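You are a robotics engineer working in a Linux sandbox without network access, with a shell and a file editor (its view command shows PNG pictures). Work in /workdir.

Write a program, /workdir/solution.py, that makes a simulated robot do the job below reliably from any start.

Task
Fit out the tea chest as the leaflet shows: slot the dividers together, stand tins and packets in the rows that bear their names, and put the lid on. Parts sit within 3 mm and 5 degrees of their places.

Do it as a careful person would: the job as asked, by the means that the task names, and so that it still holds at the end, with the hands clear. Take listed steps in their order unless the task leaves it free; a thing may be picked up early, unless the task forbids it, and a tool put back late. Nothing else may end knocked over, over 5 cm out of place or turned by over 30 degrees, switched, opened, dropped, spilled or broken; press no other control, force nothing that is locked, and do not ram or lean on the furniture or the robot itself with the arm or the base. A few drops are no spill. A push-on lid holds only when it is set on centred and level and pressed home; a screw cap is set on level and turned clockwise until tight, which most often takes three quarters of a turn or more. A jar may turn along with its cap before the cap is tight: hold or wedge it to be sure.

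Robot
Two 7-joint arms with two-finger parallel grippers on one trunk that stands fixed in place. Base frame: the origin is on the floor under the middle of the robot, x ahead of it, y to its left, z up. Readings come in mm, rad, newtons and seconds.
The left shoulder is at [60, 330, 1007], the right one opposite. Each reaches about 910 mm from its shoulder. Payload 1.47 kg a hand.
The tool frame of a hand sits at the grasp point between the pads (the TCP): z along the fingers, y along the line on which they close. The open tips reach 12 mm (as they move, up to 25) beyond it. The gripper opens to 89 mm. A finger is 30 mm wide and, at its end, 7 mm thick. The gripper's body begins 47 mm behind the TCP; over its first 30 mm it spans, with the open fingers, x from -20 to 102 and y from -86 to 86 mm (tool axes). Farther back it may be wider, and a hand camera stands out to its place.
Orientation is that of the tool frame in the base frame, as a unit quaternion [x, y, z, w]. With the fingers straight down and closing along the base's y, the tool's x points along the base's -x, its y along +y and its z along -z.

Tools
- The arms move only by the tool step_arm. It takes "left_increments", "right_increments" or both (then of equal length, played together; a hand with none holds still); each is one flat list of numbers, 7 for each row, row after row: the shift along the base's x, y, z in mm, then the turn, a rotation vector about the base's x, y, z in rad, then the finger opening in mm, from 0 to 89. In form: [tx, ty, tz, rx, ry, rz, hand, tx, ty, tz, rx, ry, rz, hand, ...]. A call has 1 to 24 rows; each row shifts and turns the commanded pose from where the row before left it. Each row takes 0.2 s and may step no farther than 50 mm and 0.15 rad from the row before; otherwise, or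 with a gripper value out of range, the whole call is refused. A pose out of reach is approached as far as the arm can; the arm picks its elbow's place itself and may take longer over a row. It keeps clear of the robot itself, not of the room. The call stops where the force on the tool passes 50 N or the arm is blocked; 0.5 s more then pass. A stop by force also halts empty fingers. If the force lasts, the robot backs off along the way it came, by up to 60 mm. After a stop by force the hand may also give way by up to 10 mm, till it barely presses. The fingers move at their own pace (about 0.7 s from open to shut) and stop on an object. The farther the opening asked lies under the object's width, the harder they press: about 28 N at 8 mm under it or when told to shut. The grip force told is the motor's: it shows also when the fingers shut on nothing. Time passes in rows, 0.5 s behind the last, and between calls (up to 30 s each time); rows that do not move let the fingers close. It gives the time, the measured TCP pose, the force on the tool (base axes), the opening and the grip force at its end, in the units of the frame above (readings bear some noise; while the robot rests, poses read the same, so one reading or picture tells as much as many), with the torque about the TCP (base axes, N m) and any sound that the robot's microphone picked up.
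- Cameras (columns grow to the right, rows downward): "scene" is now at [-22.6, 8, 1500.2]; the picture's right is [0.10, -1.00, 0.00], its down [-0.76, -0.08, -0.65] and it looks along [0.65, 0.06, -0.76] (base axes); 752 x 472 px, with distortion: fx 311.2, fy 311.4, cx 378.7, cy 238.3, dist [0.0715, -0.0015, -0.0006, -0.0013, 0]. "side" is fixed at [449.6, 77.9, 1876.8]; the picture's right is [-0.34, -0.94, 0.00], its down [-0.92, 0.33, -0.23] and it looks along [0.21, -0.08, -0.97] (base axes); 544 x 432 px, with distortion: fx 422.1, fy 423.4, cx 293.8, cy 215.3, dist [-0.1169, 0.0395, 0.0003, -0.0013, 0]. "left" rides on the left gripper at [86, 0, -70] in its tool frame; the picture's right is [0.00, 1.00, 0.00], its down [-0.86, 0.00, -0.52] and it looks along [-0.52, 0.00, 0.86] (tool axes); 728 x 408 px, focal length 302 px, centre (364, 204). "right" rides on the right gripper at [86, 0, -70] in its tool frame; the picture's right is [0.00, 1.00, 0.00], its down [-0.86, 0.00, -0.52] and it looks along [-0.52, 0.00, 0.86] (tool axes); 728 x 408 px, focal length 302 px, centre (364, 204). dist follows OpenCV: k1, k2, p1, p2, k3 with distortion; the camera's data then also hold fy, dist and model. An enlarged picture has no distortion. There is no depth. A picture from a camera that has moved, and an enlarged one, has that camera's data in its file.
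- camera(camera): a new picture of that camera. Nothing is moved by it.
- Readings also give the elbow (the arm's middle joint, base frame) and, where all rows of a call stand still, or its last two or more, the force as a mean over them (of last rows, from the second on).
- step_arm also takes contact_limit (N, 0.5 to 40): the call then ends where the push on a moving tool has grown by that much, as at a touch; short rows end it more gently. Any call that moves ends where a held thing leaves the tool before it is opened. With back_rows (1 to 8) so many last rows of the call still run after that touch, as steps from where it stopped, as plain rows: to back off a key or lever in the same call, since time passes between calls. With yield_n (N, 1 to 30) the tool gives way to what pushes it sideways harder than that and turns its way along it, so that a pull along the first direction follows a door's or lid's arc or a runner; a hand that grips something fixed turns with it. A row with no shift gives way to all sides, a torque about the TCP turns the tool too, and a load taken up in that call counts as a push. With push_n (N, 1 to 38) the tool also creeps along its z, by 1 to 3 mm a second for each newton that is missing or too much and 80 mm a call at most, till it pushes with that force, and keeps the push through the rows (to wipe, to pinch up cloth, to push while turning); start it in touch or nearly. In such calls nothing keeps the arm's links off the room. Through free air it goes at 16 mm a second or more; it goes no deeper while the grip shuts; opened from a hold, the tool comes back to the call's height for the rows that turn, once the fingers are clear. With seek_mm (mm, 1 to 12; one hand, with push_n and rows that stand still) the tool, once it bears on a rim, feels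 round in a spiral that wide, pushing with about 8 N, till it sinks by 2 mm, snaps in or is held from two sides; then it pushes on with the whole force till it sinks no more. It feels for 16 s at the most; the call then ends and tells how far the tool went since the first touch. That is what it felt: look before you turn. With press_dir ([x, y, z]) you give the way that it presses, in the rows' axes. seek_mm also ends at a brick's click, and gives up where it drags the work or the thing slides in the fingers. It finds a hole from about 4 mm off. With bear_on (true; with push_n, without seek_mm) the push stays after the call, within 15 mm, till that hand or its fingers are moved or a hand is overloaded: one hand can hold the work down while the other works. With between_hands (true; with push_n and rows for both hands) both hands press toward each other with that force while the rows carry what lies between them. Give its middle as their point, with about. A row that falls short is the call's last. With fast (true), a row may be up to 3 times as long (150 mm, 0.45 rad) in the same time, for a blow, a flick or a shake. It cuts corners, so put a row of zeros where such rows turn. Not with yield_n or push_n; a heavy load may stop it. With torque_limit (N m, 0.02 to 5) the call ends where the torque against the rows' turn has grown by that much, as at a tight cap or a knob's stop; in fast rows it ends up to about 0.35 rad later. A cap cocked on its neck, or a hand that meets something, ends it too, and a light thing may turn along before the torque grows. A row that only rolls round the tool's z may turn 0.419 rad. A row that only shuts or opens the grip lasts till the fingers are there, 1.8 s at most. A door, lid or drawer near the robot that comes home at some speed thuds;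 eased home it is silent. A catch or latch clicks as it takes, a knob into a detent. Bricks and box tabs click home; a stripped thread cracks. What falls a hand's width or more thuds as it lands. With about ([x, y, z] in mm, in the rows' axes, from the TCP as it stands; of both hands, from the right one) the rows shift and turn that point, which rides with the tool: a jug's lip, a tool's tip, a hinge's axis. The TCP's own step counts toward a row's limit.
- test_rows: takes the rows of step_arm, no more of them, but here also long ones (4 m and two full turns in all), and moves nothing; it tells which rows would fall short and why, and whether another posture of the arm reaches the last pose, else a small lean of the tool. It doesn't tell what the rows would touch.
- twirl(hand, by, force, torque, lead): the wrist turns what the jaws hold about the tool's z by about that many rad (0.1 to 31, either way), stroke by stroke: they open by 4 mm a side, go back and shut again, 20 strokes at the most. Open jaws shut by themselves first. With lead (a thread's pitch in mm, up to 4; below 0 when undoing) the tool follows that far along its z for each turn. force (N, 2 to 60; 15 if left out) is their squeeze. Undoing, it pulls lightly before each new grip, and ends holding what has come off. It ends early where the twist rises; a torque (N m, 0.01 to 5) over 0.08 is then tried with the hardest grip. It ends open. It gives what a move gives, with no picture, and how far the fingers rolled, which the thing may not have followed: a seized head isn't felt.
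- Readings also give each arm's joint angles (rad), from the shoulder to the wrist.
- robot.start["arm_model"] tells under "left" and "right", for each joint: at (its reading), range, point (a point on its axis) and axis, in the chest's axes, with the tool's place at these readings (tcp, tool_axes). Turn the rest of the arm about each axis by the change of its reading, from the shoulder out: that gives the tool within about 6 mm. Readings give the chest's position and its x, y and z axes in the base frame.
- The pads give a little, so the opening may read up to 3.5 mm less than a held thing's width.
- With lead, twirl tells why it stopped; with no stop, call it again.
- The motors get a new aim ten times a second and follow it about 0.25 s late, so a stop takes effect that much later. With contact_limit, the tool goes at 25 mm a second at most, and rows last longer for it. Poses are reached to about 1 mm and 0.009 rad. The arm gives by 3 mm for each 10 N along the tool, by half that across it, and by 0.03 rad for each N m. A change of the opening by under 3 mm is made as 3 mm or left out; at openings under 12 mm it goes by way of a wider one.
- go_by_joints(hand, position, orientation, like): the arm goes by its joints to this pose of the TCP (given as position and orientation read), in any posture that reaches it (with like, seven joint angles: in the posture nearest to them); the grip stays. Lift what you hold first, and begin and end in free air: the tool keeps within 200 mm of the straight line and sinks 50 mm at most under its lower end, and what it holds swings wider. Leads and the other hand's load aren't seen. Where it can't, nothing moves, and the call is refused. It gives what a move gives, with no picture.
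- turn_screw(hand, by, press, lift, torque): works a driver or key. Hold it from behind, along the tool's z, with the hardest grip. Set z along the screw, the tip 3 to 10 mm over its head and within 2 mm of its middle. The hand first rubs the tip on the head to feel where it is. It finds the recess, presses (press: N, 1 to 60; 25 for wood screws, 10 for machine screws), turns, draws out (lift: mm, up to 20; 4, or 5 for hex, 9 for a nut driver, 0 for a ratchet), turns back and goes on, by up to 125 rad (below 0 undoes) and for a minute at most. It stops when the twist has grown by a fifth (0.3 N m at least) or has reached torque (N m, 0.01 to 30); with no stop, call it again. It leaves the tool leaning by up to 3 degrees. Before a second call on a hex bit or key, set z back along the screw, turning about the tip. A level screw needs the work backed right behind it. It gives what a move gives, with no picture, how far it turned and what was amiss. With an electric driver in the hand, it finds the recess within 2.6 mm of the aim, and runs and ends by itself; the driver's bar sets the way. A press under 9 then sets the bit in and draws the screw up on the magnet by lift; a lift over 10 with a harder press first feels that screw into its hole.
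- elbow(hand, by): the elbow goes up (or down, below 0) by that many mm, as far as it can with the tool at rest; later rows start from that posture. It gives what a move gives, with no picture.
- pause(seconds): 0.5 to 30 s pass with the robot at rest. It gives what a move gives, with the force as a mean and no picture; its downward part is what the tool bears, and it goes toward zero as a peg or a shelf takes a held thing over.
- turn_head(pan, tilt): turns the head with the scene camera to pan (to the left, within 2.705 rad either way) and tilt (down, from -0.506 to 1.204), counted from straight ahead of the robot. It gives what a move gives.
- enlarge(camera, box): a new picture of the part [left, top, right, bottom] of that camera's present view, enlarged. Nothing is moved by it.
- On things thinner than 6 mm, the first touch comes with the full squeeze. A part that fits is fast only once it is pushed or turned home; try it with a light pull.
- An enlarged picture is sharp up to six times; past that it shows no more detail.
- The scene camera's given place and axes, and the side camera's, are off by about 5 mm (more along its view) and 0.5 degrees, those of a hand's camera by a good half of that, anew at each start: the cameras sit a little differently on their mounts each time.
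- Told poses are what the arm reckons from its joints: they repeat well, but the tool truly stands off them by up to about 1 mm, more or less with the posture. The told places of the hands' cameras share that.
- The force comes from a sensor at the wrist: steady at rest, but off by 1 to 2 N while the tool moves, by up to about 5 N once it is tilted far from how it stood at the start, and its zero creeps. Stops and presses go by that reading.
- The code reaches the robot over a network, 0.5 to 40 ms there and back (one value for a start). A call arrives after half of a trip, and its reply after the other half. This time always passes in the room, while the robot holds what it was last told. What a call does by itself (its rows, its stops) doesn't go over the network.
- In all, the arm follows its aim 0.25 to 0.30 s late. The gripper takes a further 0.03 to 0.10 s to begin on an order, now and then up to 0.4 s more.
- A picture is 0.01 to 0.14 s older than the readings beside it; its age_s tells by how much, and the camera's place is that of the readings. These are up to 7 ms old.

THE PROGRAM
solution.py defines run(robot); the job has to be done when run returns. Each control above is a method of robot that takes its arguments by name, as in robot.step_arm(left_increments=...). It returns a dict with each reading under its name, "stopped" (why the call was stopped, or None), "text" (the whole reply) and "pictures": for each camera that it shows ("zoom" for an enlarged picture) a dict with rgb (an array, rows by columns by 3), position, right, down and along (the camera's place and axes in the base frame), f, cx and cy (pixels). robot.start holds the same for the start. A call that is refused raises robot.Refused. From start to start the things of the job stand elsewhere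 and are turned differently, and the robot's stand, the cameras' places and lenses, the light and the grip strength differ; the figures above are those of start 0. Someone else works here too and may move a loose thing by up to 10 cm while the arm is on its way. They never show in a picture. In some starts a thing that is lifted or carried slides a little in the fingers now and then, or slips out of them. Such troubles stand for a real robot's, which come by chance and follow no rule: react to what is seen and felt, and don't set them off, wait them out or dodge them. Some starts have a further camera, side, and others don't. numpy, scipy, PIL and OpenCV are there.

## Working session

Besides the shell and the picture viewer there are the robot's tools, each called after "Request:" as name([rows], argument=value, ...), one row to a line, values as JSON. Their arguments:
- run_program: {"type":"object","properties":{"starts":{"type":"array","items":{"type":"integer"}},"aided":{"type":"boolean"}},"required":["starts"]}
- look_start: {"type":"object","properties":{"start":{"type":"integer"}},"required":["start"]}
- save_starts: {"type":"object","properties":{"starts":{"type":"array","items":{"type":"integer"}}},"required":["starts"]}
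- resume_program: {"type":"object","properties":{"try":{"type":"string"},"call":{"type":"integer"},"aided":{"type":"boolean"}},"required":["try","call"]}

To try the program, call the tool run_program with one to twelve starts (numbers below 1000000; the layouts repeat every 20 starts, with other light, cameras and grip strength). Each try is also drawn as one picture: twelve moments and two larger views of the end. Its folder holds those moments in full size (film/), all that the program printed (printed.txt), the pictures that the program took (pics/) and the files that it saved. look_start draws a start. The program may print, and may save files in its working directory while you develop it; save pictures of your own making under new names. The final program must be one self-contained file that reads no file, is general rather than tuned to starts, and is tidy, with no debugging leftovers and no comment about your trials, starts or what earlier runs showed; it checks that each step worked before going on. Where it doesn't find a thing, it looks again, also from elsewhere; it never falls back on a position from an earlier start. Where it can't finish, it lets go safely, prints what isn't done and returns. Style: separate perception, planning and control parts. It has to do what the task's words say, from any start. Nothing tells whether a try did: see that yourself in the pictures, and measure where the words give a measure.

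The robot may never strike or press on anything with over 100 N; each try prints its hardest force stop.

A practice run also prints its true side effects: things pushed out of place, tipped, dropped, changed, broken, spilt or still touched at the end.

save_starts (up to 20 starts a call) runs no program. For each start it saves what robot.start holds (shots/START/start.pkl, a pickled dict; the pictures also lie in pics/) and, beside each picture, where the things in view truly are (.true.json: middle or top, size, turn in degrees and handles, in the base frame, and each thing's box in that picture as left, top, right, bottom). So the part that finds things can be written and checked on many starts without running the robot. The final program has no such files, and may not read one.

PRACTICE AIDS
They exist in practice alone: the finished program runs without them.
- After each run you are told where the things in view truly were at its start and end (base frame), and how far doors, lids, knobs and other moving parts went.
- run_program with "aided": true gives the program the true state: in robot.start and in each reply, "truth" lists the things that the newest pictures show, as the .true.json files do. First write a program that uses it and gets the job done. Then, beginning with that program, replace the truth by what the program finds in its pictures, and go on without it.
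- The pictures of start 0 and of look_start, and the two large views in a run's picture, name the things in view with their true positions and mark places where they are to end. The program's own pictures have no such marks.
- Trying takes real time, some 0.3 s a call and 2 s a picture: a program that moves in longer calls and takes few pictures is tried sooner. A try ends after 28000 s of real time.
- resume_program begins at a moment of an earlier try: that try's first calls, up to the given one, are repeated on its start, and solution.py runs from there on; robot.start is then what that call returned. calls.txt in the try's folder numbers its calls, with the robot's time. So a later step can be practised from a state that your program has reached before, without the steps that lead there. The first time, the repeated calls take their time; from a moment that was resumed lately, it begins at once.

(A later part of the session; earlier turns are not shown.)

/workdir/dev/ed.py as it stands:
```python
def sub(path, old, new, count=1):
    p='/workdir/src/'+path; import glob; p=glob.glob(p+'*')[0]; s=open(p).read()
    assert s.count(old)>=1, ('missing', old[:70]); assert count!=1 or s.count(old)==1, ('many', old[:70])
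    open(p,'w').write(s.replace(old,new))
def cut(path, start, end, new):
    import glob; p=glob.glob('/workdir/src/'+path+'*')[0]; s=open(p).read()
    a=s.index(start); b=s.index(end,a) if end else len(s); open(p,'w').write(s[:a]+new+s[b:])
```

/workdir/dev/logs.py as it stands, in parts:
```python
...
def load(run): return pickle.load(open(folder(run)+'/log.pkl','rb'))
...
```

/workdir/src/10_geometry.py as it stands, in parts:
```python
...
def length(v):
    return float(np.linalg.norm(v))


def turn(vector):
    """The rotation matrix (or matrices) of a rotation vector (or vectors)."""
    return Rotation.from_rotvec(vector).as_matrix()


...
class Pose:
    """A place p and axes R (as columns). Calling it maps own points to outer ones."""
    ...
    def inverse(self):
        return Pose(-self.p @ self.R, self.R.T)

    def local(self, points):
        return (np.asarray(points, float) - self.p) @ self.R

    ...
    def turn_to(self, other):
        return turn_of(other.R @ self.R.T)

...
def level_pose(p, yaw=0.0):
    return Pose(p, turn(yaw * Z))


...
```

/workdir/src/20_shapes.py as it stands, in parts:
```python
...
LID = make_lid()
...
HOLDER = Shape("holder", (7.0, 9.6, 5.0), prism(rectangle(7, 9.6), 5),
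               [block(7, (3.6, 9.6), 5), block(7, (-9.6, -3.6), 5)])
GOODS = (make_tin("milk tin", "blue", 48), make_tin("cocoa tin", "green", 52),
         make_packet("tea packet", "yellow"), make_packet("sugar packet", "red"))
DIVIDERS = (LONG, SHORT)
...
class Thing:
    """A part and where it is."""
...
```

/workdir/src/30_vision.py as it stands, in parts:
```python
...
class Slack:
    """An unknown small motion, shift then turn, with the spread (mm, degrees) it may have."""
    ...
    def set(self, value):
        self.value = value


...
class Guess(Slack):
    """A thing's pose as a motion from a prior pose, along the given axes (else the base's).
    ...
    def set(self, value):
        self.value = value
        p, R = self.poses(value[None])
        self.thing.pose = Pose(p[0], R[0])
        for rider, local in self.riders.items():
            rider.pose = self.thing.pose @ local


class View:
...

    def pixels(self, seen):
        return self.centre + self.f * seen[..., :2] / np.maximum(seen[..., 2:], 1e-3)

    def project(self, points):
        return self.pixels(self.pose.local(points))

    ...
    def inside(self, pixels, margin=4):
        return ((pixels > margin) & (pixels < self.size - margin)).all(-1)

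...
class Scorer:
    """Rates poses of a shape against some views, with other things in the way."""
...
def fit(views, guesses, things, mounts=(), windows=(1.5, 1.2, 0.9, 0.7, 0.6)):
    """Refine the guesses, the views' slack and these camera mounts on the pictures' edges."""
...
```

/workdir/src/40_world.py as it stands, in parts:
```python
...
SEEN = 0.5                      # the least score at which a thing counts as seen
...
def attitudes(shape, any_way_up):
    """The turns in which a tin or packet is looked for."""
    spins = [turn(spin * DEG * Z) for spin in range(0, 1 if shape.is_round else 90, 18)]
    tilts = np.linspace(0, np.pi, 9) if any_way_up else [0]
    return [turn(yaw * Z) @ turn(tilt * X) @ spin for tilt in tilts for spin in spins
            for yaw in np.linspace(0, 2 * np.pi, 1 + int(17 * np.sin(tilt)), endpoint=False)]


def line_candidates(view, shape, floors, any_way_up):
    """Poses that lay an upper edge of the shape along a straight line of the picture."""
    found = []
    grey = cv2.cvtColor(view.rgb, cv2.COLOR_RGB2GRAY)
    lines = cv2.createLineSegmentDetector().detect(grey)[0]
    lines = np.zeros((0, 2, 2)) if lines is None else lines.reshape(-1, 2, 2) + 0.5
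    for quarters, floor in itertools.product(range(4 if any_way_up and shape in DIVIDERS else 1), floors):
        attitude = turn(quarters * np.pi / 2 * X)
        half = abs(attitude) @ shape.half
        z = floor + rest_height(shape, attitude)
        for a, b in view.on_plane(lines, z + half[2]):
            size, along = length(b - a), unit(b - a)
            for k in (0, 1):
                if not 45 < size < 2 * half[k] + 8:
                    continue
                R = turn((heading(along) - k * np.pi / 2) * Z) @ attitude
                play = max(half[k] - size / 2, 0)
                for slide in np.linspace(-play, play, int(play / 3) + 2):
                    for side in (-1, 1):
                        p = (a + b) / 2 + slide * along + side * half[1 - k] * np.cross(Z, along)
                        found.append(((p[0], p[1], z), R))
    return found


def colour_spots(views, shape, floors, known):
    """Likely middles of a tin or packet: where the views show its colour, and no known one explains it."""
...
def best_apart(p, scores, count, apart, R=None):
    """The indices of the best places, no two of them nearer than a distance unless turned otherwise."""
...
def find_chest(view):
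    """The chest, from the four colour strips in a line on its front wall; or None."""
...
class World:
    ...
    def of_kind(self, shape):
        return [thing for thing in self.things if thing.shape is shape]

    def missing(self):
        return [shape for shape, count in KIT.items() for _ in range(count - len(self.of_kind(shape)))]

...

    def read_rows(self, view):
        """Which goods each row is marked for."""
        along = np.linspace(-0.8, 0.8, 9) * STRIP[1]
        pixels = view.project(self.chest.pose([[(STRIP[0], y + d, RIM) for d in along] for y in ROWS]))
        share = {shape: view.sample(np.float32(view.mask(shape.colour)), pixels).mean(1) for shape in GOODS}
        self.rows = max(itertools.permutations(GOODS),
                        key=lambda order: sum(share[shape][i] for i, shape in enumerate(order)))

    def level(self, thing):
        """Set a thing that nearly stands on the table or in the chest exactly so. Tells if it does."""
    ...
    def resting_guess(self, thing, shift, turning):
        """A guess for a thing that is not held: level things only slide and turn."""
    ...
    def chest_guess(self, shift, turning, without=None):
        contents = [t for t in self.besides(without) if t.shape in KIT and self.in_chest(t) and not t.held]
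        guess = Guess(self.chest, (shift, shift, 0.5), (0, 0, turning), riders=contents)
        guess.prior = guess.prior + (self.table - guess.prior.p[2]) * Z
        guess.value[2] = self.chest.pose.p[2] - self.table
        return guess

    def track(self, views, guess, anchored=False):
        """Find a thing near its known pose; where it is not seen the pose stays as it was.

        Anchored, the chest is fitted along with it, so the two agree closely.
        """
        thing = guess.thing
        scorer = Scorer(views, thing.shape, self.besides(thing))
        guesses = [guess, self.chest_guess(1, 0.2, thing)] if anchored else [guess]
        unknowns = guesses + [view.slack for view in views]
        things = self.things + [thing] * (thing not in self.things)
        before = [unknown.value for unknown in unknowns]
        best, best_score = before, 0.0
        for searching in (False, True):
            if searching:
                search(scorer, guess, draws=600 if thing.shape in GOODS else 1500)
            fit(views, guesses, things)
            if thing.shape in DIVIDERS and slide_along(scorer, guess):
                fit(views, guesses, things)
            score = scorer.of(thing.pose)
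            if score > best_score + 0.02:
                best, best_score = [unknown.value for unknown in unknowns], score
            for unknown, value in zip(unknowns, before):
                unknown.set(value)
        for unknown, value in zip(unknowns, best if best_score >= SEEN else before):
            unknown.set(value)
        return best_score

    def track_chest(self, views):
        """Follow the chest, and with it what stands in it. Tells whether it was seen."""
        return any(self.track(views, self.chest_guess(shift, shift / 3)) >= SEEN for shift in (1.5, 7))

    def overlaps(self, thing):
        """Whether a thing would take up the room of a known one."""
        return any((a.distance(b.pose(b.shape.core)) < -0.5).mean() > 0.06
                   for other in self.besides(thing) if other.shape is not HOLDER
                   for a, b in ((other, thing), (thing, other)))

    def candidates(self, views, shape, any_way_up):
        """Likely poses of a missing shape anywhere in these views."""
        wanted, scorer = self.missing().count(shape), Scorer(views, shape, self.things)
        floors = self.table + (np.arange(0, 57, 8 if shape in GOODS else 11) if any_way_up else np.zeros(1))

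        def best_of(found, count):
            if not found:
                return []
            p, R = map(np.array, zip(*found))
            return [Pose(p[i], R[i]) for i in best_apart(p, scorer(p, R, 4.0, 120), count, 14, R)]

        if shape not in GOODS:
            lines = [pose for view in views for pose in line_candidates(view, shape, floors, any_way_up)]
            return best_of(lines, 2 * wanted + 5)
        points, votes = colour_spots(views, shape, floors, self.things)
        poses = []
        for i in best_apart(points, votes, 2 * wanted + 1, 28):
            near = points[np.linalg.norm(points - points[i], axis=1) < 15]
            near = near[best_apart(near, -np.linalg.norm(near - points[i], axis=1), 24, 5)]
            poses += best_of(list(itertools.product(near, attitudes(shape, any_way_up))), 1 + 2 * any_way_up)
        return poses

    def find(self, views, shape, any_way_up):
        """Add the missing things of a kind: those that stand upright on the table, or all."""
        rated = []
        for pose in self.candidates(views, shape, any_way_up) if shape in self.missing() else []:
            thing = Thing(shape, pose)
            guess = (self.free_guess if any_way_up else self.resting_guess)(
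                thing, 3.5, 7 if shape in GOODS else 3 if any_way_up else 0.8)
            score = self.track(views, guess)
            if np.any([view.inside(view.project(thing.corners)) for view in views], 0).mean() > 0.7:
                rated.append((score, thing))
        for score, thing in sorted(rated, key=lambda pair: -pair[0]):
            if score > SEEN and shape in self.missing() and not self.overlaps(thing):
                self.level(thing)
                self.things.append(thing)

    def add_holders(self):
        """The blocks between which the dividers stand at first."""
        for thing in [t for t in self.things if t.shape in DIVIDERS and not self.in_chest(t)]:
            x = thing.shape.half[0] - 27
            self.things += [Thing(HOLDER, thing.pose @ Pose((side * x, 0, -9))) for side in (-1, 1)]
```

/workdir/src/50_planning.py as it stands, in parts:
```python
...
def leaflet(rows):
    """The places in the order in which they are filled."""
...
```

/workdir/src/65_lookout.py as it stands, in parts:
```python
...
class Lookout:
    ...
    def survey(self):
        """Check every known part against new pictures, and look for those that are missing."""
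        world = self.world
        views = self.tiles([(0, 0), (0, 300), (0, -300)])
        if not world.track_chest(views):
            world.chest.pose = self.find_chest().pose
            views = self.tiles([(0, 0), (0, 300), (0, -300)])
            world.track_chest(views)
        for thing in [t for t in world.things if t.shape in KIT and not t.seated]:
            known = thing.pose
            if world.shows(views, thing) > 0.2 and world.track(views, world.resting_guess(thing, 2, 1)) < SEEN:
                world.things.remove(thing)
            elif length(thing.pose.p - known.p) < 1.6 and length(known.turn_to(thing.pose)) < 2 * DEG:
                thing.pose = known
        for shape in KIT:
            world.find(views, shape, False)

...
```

View /workdir/v/a.png

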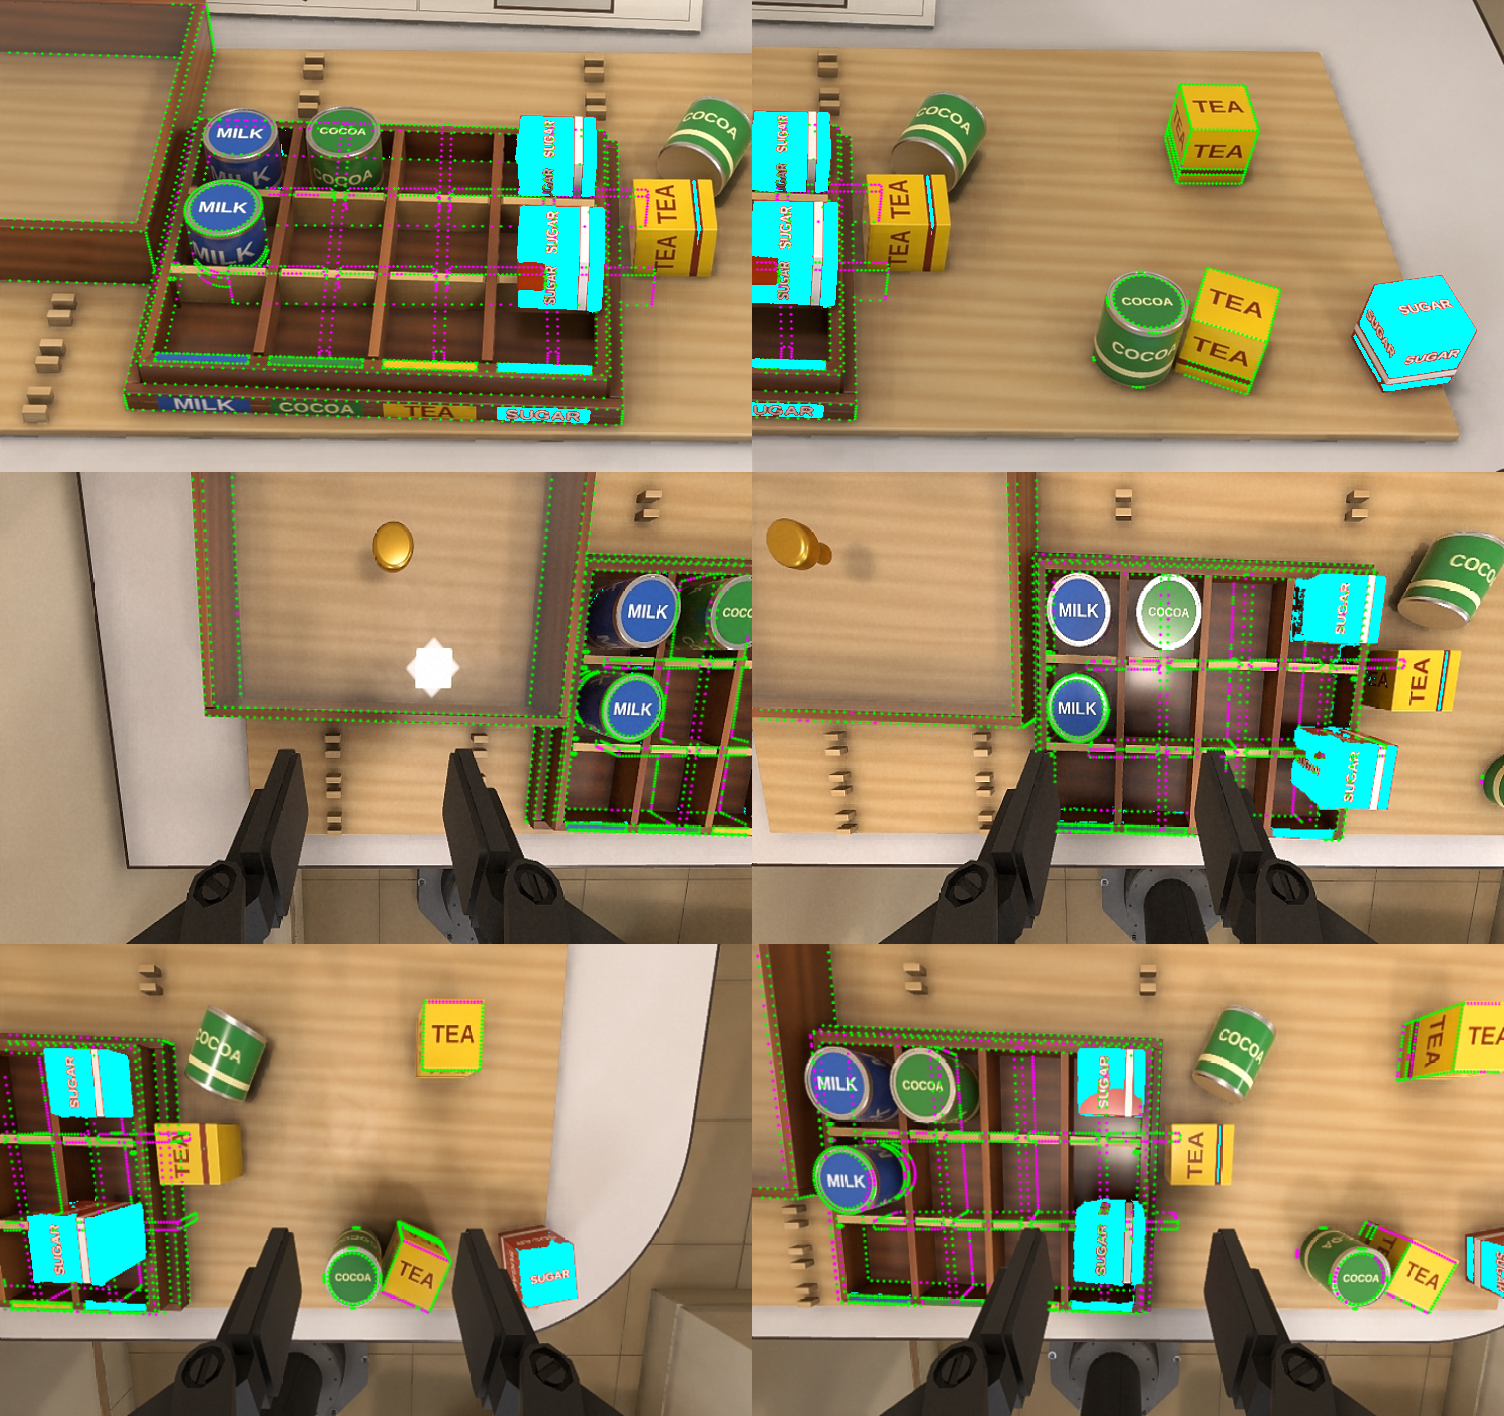

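```bash
cd /workdir; python3 - <<'E'
exec(open('dev/ed.py').read())
sub('30','''    def pixels(self, seen):''','''    def fix(self):
        """Keep the camera where it is now."""
        pose, self.slack = self.pose, Slack(0, 0)
        self.told = pose @ self.pose.inverse() @ self.told

    def pixels(self, seen):''')
sub('40','''def line_candidates(''','''def flips(shape):
    """The turns that stand a tin or packet on another face and leave its outline much the same."""
    quarters = [] if shape.is_round else [side * np.pi / 2 * axis for side in (-1, 1) for axis in (X, Y)]
    return [Pose(R=turn(vector)) for vector in (np.pi * X, *quarters)]


def line_candidates(''')
sub('40','''    def read_rows(self''','''    def align(self, views):
        """Shift each of these views a little, so that it agrees with the known things."""
        for view in views:
            view.slack = Slack(1.5, 0.2)
        fit(views, [Guess(thing, 0.01, 0.01) for thing in self.things if thing.shape is not HOLDER],
            self.things, windows=(3, 2.5, 2, 1.5, 1, 0.7))
        for view in views:
            view.fix()

    def read_rows(self''')
cut('40','    def candidates(self','    def add_holders','''    def candidates(self, views, shape, any_way_up):
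        """Likely poses of a missing shape anywhere in these views."""
        wanted, scorer = self.missing().count(shape), Scorer(views, shape, self.things)
        floors = self.table + (np.arange(0, 57, 8 if shape in GOODS else 11) if any_way_up else np.zeros(1))

        def best_of(found, count):
            if not found:
                return []
            p, R = map(np.array, zip(*found))
            return [Pose(p[i], R[i]) for i in best_apart(p, scorer(p, R, 4.5, 120), count, 14, R)]

        if shape not in GOODS:
            lines = [pose for view in views for pose in line_candidates(view, shape, floors, any_way_up)]
            return best_of(lines, 2 * wanted + 5)
        points, votes = colour_spots(views, shape, floors, self.things)
        poses = []
        for i in best_apart(points, votes, 2 * wanted + 1, 30):
            near = np.linalg.norm(points - points[i], axis=1) < 22
            spots = points[near][best_apart(points[near], votes[near], 40, 6 if any_way_up else 3)]
            poses += best_of(list(itertools.product(spots, attitudes(shape, any_way_up))), 1 + any_way_up)
        return poses

    def rate(self, views, shape, pose, any_way_up):
        """Fit a new thing near a pose. Gives its score and the thing."""
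        thing = Thing(shape, pose)
        guess = (self.free_guess if any_way_up else self.resting_guess)(
            thing, 4, 8 if shape in GOODS else 3 if any_way_up else 0.8)
        score = self.track(views, guess, least=0)
        in_view = np.any([view.inside(view.project(thing.corners)) for view in views], 0).mean()
        return score * (in_view > 0.7), thing

    def find(self, views, shape, any_way_up):
        """Add the missing things of a kind: those that stand upright on the table, or all."""
        if shape not in self.missing():
            return
        rated = [self.rate(views, shape, pose, free) for free in {False, any_way_up}
                 for pose in self.candidates(views, shape, free)]
        if any_way_up and shape in GOODS:
            p, scores = np.array([t.pose.p for _, t in rated]), np.array([score for score, _ in rated])
            for i in best_apart(p, scores, self.missing().count(shape) + 1, 30):
                rated += [self.rate(views, shape, rated[i][1].pose @ flip, True)
                          for flip in flips(shape) if scores[i] > 0.35]
        for score, thing in sorted(rated, key=lambda pair: -pair[0]):
            if score > SEEN and shape in self.missing() and not self.overlaps(thing):
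                self.level(thing)
                self.things.append(thing)

''')
sub('40','def track(self, views, guess, anchored=False):','def track(self, views, guess, anchored=False, least=SEEN):')
sub('40','best if best_score >= SEEN else before','best if best_score >= least else before')
sub('40','''    def track_chest(self''','''    def move_chest(self, pose):
        """Take the chest, with what stands in it, to be at another pose."""
        self.chest_guess(0, 0).set(np.r_[(pose.p - self.chest.pose.p)[:2], 0, 0, 0, self.chest.pose.turn_to(pose)[2]])

    def track_chest(self''')
sub('65','world.chest.pose = self.find_chest().pose','world.move_chest(self.find_chest().pose)')
s=open('dev/t17.py').read()
s=s.replace("""        moved=[""","""        if '108' in run:
            for t in W.things:
                if t.shape in DIVIDERS:
                    pl=min([p for p in leaflet(GOODS) if p.shape is t.shape],key=lambda p:length(p.local.p[:2]+(669,40)-t.pose.p[:2])); t.pose=pl.pose(W.chest)
        for t in list(W.things):
            if t.shape in GOODS and any(u is not t and length(u.pose.p-t.pose.p)<9 for u in W.things): W.things.remove(t)
        if '109' in run:
            lid=W.of_kind(LID)[0]; lid.pose=level_pose((769,352,728))
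            for t in W.things[1:]: W.track(vs[:3],W.resting_guess(t,3,1))
        W.align(vs[3:])
        moved=[""")
open('dev/t17.py','w').write(s)
E
export OMP_NUM_THREADS=1 OPENBLAS_NUM_THREADS=1; (timeout 570 python3 dev/t17.py 013_start108 013_start109 > /tmp/o0 2>&1 & timeout 570 python3 dev/t17.py 013_start105 013_start110 > /tmp/o1 2>&1; wait); cat /tmp/o0 /tmp/o1
```

```text
013_start108 368 wanted 3 left [] 36s
     cocoa 0.75 [ 681. -395.  754.] err [ 2. -0.  0.] tilt 0/0 
     tea p 0.84 [ 683. -134.  757.] err [ 0. -0.  0.] tilt 70/70 
     sugar 0.82 [705. -81. 786.] err [0. 0. 0.] tilt 90/90 
013_start108 398 wanted 5 left [] 47s
     milk  0.72 [736. 172. 760.] err [-1.  0.  0.] tilt 0/0 
     milk  0.71 [670. 174. 760.] err [-0.  1.  0.] tilt 0/0 
     cocoa 0.76 [734. 105. 762.] err [0. 1. 0.] tilt 0/0 
     tea p 0.85 [ 686. -104.  749.] err [0. 1. 1.] tilt 90/90 
     sugar 0.82 [737. -31. 758.] err [-0.  0.  0.] tilt 90/90 
013_start108 423 wanted 6 left [] 54s
     milk  0.72 [670. 174. 760.] err [-0.  1.  0.] tilt 0/0 
     milk  0.74 [736. 172. 760.] err [-1.  0.  0.] tilt 0/0 
     cocoa 0.76 [734. 105. 762.] err [0. 1. 0.] tilt 0/0 
     cocoa 0.69 [ 729. -179.  751.] err [-0.  0.  1.] tilt 92/90 
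     tea p 0.85 [ 686. -104.  750.] err [0. 1. 0.] tilt 90/90 
     sugar 0.81 [737. -31. 758.] err [0. 0. 0.] tilt 90/90 
013_start108 451 wanted 6 left [] 56s
     milk  0.72 [671. 174. 760.] err [-1.  1.  0.] tilt 0/0 
     milk  0.73 [736. 172. 760.] err [-1.  0.  0.] tilt 0/0 
     cocoa 0.76 [734. 105. 762.] err [0. 1. 0.] tilt 0/0 
     cocoa 0.73 [ 759. -131.  751.] err [0. 1. 1.] tilt 93/90 
     tea p 0.87 [ 688. -104.  750.] err [0. 1. 0.] tilt 90/90 
     sugar 0.81 [737. -31. 758.] err [0. 0. 0.] tilt 90/90 
013_start108 476 wanted 9 left ['milk tin'] 77s
     milk  0.71 [671. 174. 760.] err [-1.  1.  0.] tilt 0/0 
     milk  0.74 [736. 172. 760.] err [-1.  0.  0.] tilt 0/0 
     cocoa 0.77 [734. 105. 762.] err [0. 1. 0.] tilt 0/0 
     cocoa 0.73 [ 759. -131.  751.] err [-0.  1.  1.] tilt 92/90 
     tea p 0.86 [ 688. -104.  750.] err [0. 1. 0.] tilt 90/90 
     tea p 0.82 [ 599. -289.  753.] err [ 1. -0.  0.] tilt 0/0 
     sugar 0.81 [ 597. -399.  753.] err [ 2. -0.  0.] tilt 0/0 
     sugar 0.82 [737. -31. 758.] err [0. 0. 0.] tilt 90/90 
     not found milk tin [264.0, 68.0, 23.0] 90
013_start108 501 wanted 9 left ['milk tin'] 80s
     milk  0.75 [736. 172. 760.] err [-1.  0.  0.] tilt 0/0 
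     cocoa 0.78 [734. 105. 762.] err [0. 1. 0.] tilt 0/0 
     cocoa 0.70 [ 759. -131.  751.] err [-0.  1.  1.] tilt 92/90 
     tea p 0.85 [ 688. -104.  749.] err [0. 1. 1.] tilt 90/90 
     tea p 0.81 [ 599. -289.  753.] err [ 1. -0.  0.] tilt 0/0 
     sugar 0.82 [ 597. -399.  753.] err [ 2. -0.  0.] tilt 0/0 
     sugar 0.83 [629. -31. 785.] err [ 1. -0.  1.] tilt 90/90 
     sugar 0.82 [737. -31. 758.] err [-0.  0.  0.] tilt 90/90 
     not found milk tin [264.0, 68.0, 23.0] 90
013_start109 239 wanted 0 left [] 0s
013_start109 263 wanted 1 left ['cocoa tin'] 0s
     not found cocoa tin [437.0, -293.0, 24.0] 90
013_start109 287 wanted 2 left ['cocoa tin', 'cocoa tin'] 0s
     not found cocoa tin [437.0, -293.0, 24.0] 90
     not found cocoa tin [556.0, -350.0, 24.0] 90
013_start105 292 wanted 2 left [] 21s
     cocoa 0.85 [ 773. -344.  792.] err [-1.  0.  0.] tilt 47/47 
     sugar 0.79 [ 770. -389.  753.] err [-1.  0.  0.] tilt 0/0 
013_start105 316 wanted 3 left ['sugar packet'] 32s
     cocoa 0.82 [ 773. -344.  792.] err [-1.  0.  0.] tilt 47/47 
     sugar 0.80 [667.  78. 778.] err [ 0.  1. -0.] tilt 60/60 
     not found sugar packet [769.0, -389.0, 753.0] 0
013_start105 341 wanted 3 left [] 32s
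     cocoa 0.83 [ 773. -344.  792.] err [-1.  0.  0.] tilt 47/47 
     sugar 0.77 [667.  78. 778.] err [ 0.  1. -0.] tilt 60/60 
     sugar 0.77 [ 770. -389.  753.] err [-1.  0.  0.] tilt 0/0 
013_start105 359 wanted 3 left [] 37s
     cocoa 0.66 [ 875. -334.  748.] err [-8.  1.  4.] tilt 90/90 BAD
     tea p 0.85 [ 774. -279.  753.] err [-1. -0.  0.] tilt 0/0 
     sugar 0.76 [667.  78. 778.] err [ 0.  1. -0.] tilt 60/60 
013_start105 384 wanted 4 left [] 49s
     cocoa 0.65 [ 875. -334.  747.] err [-8.  1.  5.] tilt 90/90 BAD
     tea p 0.87 [ 798. -452.  744.] err [-2.  1.  1.] tilt 0/0 
     tea p 0.85 [ 774. -279.  753.] err [-1. -0.  0.] tilt 0/0 
     sugar 0.81 [667.  78. 778.] err [ 0.  1. -0.] tilt 60/60 
013_start105 409 wanted 5 left [] 55s
     milk  0.82 [603. -57. 769.] err [ 0.  0. -0.] tilt 54/53 
     cocoa 0.66 [ 874. -334.  748.] err [-7.  1.  4.] tilt 90/90 BAD
     tea p 0.87 [ 798. -452.  744.] err [-2.  1.  1.] tilt 0/0 
     tea p 0.83 [ 774. -279.  753.] err [-1.  0.  0.] tilt 0/0 
     sugar 0.79 [667.  78. 778.] err [ 0. -0. -0.] tilt 60/60 
013_start110 248 wanted 2 left [] 21s
     cocoa 0.74 [ 637. -135.  757.] err [-0. -2.  0.] tilt 79/76 
     tea p 0.84 [ 699. -171.  749.] err [-1. -1.  1.] tilt 90/90 
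013_start110 273 wanted 3 left [] 32s
     cocoa 0.73 [ 637. -135.  757.] err [-0. -2.  0.] tilt 79/76 
     tea p 0.84 [ 699. -171.  749.] err [-1. -1.  1.] tilt 90/90 
     tea p 0.80 [701.  39. 788.] err [-0. -1.  1.] tilt 0/0 
013_start110 297 wanted 4 left [] 39s
     milk  0.74 [ 872. -154.  758.] err [ 7. -4. -7.] tilt 92/90 BAD
     cocoa 0.75 [ 650. -141.  751.] err [-1. -1.  0.] tilt 92/90 
     tea p 0.83 [ 699. -171.  749.] err [-1. -1.  1.] tilt 90/90 
     tea p 0.77 [701.  39. 788.] err [-0. -1.  1.] tilt 0/0 
     not found milk tin [879.0, -158.0, 751.0] 90
```

```bash
cd /workdir; ./nt 013_start109 288 308 | cut -c1-150; python3 - <<'E'
import sys; sys.path.insert(0,'dev')
from logs import *
for run,a,b in (('013_start109',296,308),('013_start110',312,318)):
    log=load(run)
    for i in range(a,min(b,len(log))):
        n,kw,r=log[i]
        if n in('step_arm','go_by_joints'): print(i,n,r if isinstance(r,str) else (r['stopped'],r['right_position'],r['right_joint angles'],r['right_wrist_force']))
    print(log[-1][2]['text'][:600])
print({k:[j['range'] for j in v['joints']] if 'joints' in v else v.keys() for k,v in log[0][2]['arm_model'].items()})
E
```

```text
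[288] l t397 n7 [230.8 -80.7 -74.2] -> [660.3 339.9 926. ] F [-0.8 0.6 0.5] op 20.0 
[290] l t399 n7 [0.6 -240.5 -0. ] -> [662.4 101.4 926.4] F [-0.8 1.1 0.6] op 20.0 
[292] l t403 n11 [-232.4 318.6 73.6] -> [430.9 416.8 999.3] F [-0.5 0.1 -0.2] op 20.0 
[293] r t406 n7 [230.1 128.9 -74. ] -> [660. -291.5 925.9] F [0.5 -0.2 0.1] op 59.5 
[295] r t408 n6 [0.9 210.9 0.1] -> [661.1 -80.6 926.3] F [0.5 -0.2 0.2] op 59.5 
[297] r t412 n11 [-231.1 -339.4 73.7] -> [431.1 -419.2 999.5] F [0.4 -0.1 0.1] op 59.5 
[298] r t416 n10 [253.8 109.5 -194.4] -> [684.3 -310.9 806.3] F [0.4 -0.1 0.1] op 63.5 
[299] track milk t n1 0.84 [683.5 -311.1 751.9] yaw 0.0 up [-0. 0.] d [-1.8 -1.4 0.2] [-0. -0. 0.] | [0.5 -0.9 0.1] yaw -90.0 tilt 0
[299] approach True
[300] r t417 n1 [-1.2 -0.2 -1. ] -> [683.3 -310.7 803.8] F [0.4 0. 0.1] op 63.5 
[301] r t419 n5 [-0.2 -0.4 -20.9] -> [682.8 -310.8 782.7] F [0.4 -0.2 0.2] op 63.5 
[302] r t420 n1 [0.3 -0.3 0.2] -> [682.8 -311.9 782.8] F [0.3 0. 0.2] op 63.5 
[303] r t421 n1 [0. 0. 0.] -> [682.8 -312. 782.9] F [0.1 -0.2 0.1] op 46.8 
[303] take None
[304] r t423 n9 [24. -30. 29.5] -> [694.6 -326.8 804. ] F [0.1 -0.2 -1.1] op 46.8 [681.8 -326. 775.8] yaw -2.7 up [25.7 0.2] | [0.2 -1. 0.2] yaw -90.0
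[307] r t428 n34 [-102.2 660.5 -11.5] -> [675.1 -180.2 792.1] F [-10.8 -6.3 30.6] op 46.8 [667.1 -175.7 762.5] yaw -21.0 up [16.8 -7.1] | [-0.1 -1.3 -
[307] TROUBLE the right arm fell short
297 step_arm (None, [431.1, -419.2, 999.5], [0.113, -0.48, -0.33, 2.426, -0.131, 1.002, -0.134], [0.4, 0.3, -0.4])
298 step_arm (None, [684.3, -310.9, 806.3], [0.206, 0.644, -0.206, 1.66, 0.169, 0.752, -0.07], [0.4, 0.3, -0.4])
300 step_arm (None, [683.3, -310.7, 803.8], [0.216, 0.646, -0.216, 1.663, 0.173, 0.747, -0.026], [0.4, 0.4, -0.4])
301 step_arm (None, [682.8, -310.8, 782.7], [0.199, 0.681, -0.197, 1.674, 0.188, 0.702, -0.049], [0.4, 0.2, -0.3])
302 step_arm (None, [682.8, -311.9, 782.8], [0.209, 0.681, -0.208, 1.674, 0.182, 0.702, -0.033], [0.3, 0.4, -0.3])
303 step_arm (None, [682.8, -312.0, 782.9], [0.208, 0.681, -0.208, 1.674, 0.182, 0.703, -0.033], [0.4, 0.2, -0.2])
304 step_arm (None, [694.6, -326.8, 804.0], [0.035, 1.325, -0.14, 0.374, 0.117, 1.792, 0.024], [0.4, 0.2, -1.4])
305 go_by_joints (None, [694.8, -326.7, 804.3], [0.035, 1.318, -0.138, 0.384, 0.117, 1.787, 0.024], [0.5, 0.2, -1.4])
306 step_arm (None, [692.4, -327.6, 826.5], [0.03, 1.274, -0.108, 0.401, 0.087, 1.813, 0.03], [0.4, -0.2, -1.4])
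307 step_arm (None, [675.1, -180.2, 792.1], [0.202, 0.918, -0.01, 1.154, 0.136, 1.253, 0.513], [-10.5, -5.9, 30.3])
time_s: 428.5
left_position: [429.0, 420.0, 1000.3]
left_orientation: [0.996, -0.003, 0.086, -0.001]
left_wrist_force: [-0.6, 0.2, 0.9]
left_moment: [-0.02, -0.07, -0.01]
left_opening: 20.0
left_grasp_force: 0.1
left_joint angles: [-0.035, -0.463, -0.199, 2.426, -0.061, 1.004, -0.197]
left_elbow: [-25.0, 337.0, 1292.1]
right_position: [675.1, -180.2, 792.1]
right_orientation: [0.977, -0.184, -0.105, -0.023]
right_wrist_force: [-10.5, -5.9, 30.3]
right_moment: [0.85, -0.14, 0.27]
right_opening: 46.8
right_grasp_force: 27.6
right_joint angles: [0.202, 0.918, -0.01, 1.154, 0.136, 1.253, 0.513]
ri
312 step_arm (None, [769.3, -160.5, 782.0], [0.307, 1.105, -0.133, 0.902, 0.099, 1.038, 0.26], [0.5, -0.1, 0.1])
313 step_arm (None, [769.3, -160.6, 782.2], [0.307, 1.105, -0.133, 0.902, 0.099, 1.038, 0.26], [0.7, -0.3, 0.3])
314 step_arm (None, [771.1, -163.1, 833.8], [0.264, 1.26, -0.119, 0.447, 0.098, 1.396, 0.267], [0.3, -0.5, 0.1])
315 go_by_joints (None, [770.9, -162.9, 833.6], [0.265, 1.25, -0.12, 0.469, 0.098, 1.386, 0.265], [0.4, -0.1, -0.7])
316 step_arm (None, [694.4, 14.3, 840.3], [0.541, 1.258, -0.131, 0.426, 0.077, 1.452, 1.075], [0.5, -0.3, 0.3])
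317 step_arm (None, [690.2, 37.6, 806.1], [0.567, 1.255, -0.082, 0.536, 0.023, 1.319, 1.189], [1.0, -3.6, 14.7])
time_s: 435.8
left_position: [430.6, 419.5, 1000.5]
left_orientation: [0.996, -0.003, 0.087, -0.001]
left_wrist_force: [0.0, 0.1, -0.5]
left_moment: [0.0, -0.01, 0.0]
left_opening: 20.1
left_grasp_force: 0.1
left_joint angles: [-0.031, -0.461, -0.201, 2.424, -0.061, 1.0, -0.194]
left_elbow: [-25.1, 338.2, 1291.9]
right_position: [690.2, 37.6, 806.1]
right_orientation: [0.947, -0.319, 0.032, 0.005]
right_wrist_force: [1.0, -3.6, 14.7]
right_moment: [0.18, -0.1, -0.03]
right_opening: 46.4
right_grasp_force: 20.3
right_joint angles: [0.567, 1.255, -0.082, 0.536, 0.023, 1.319, 1.189]
right_elbow: 
{'left': dict_keys(['at', 'range', 'point', 'axis', 'slides', 'tcp', 'tool_axes']), 'right': dict_keys(['at', 'range', 'point', 'axis', 'slides', 'tcp', 'tool_axes'])}
```

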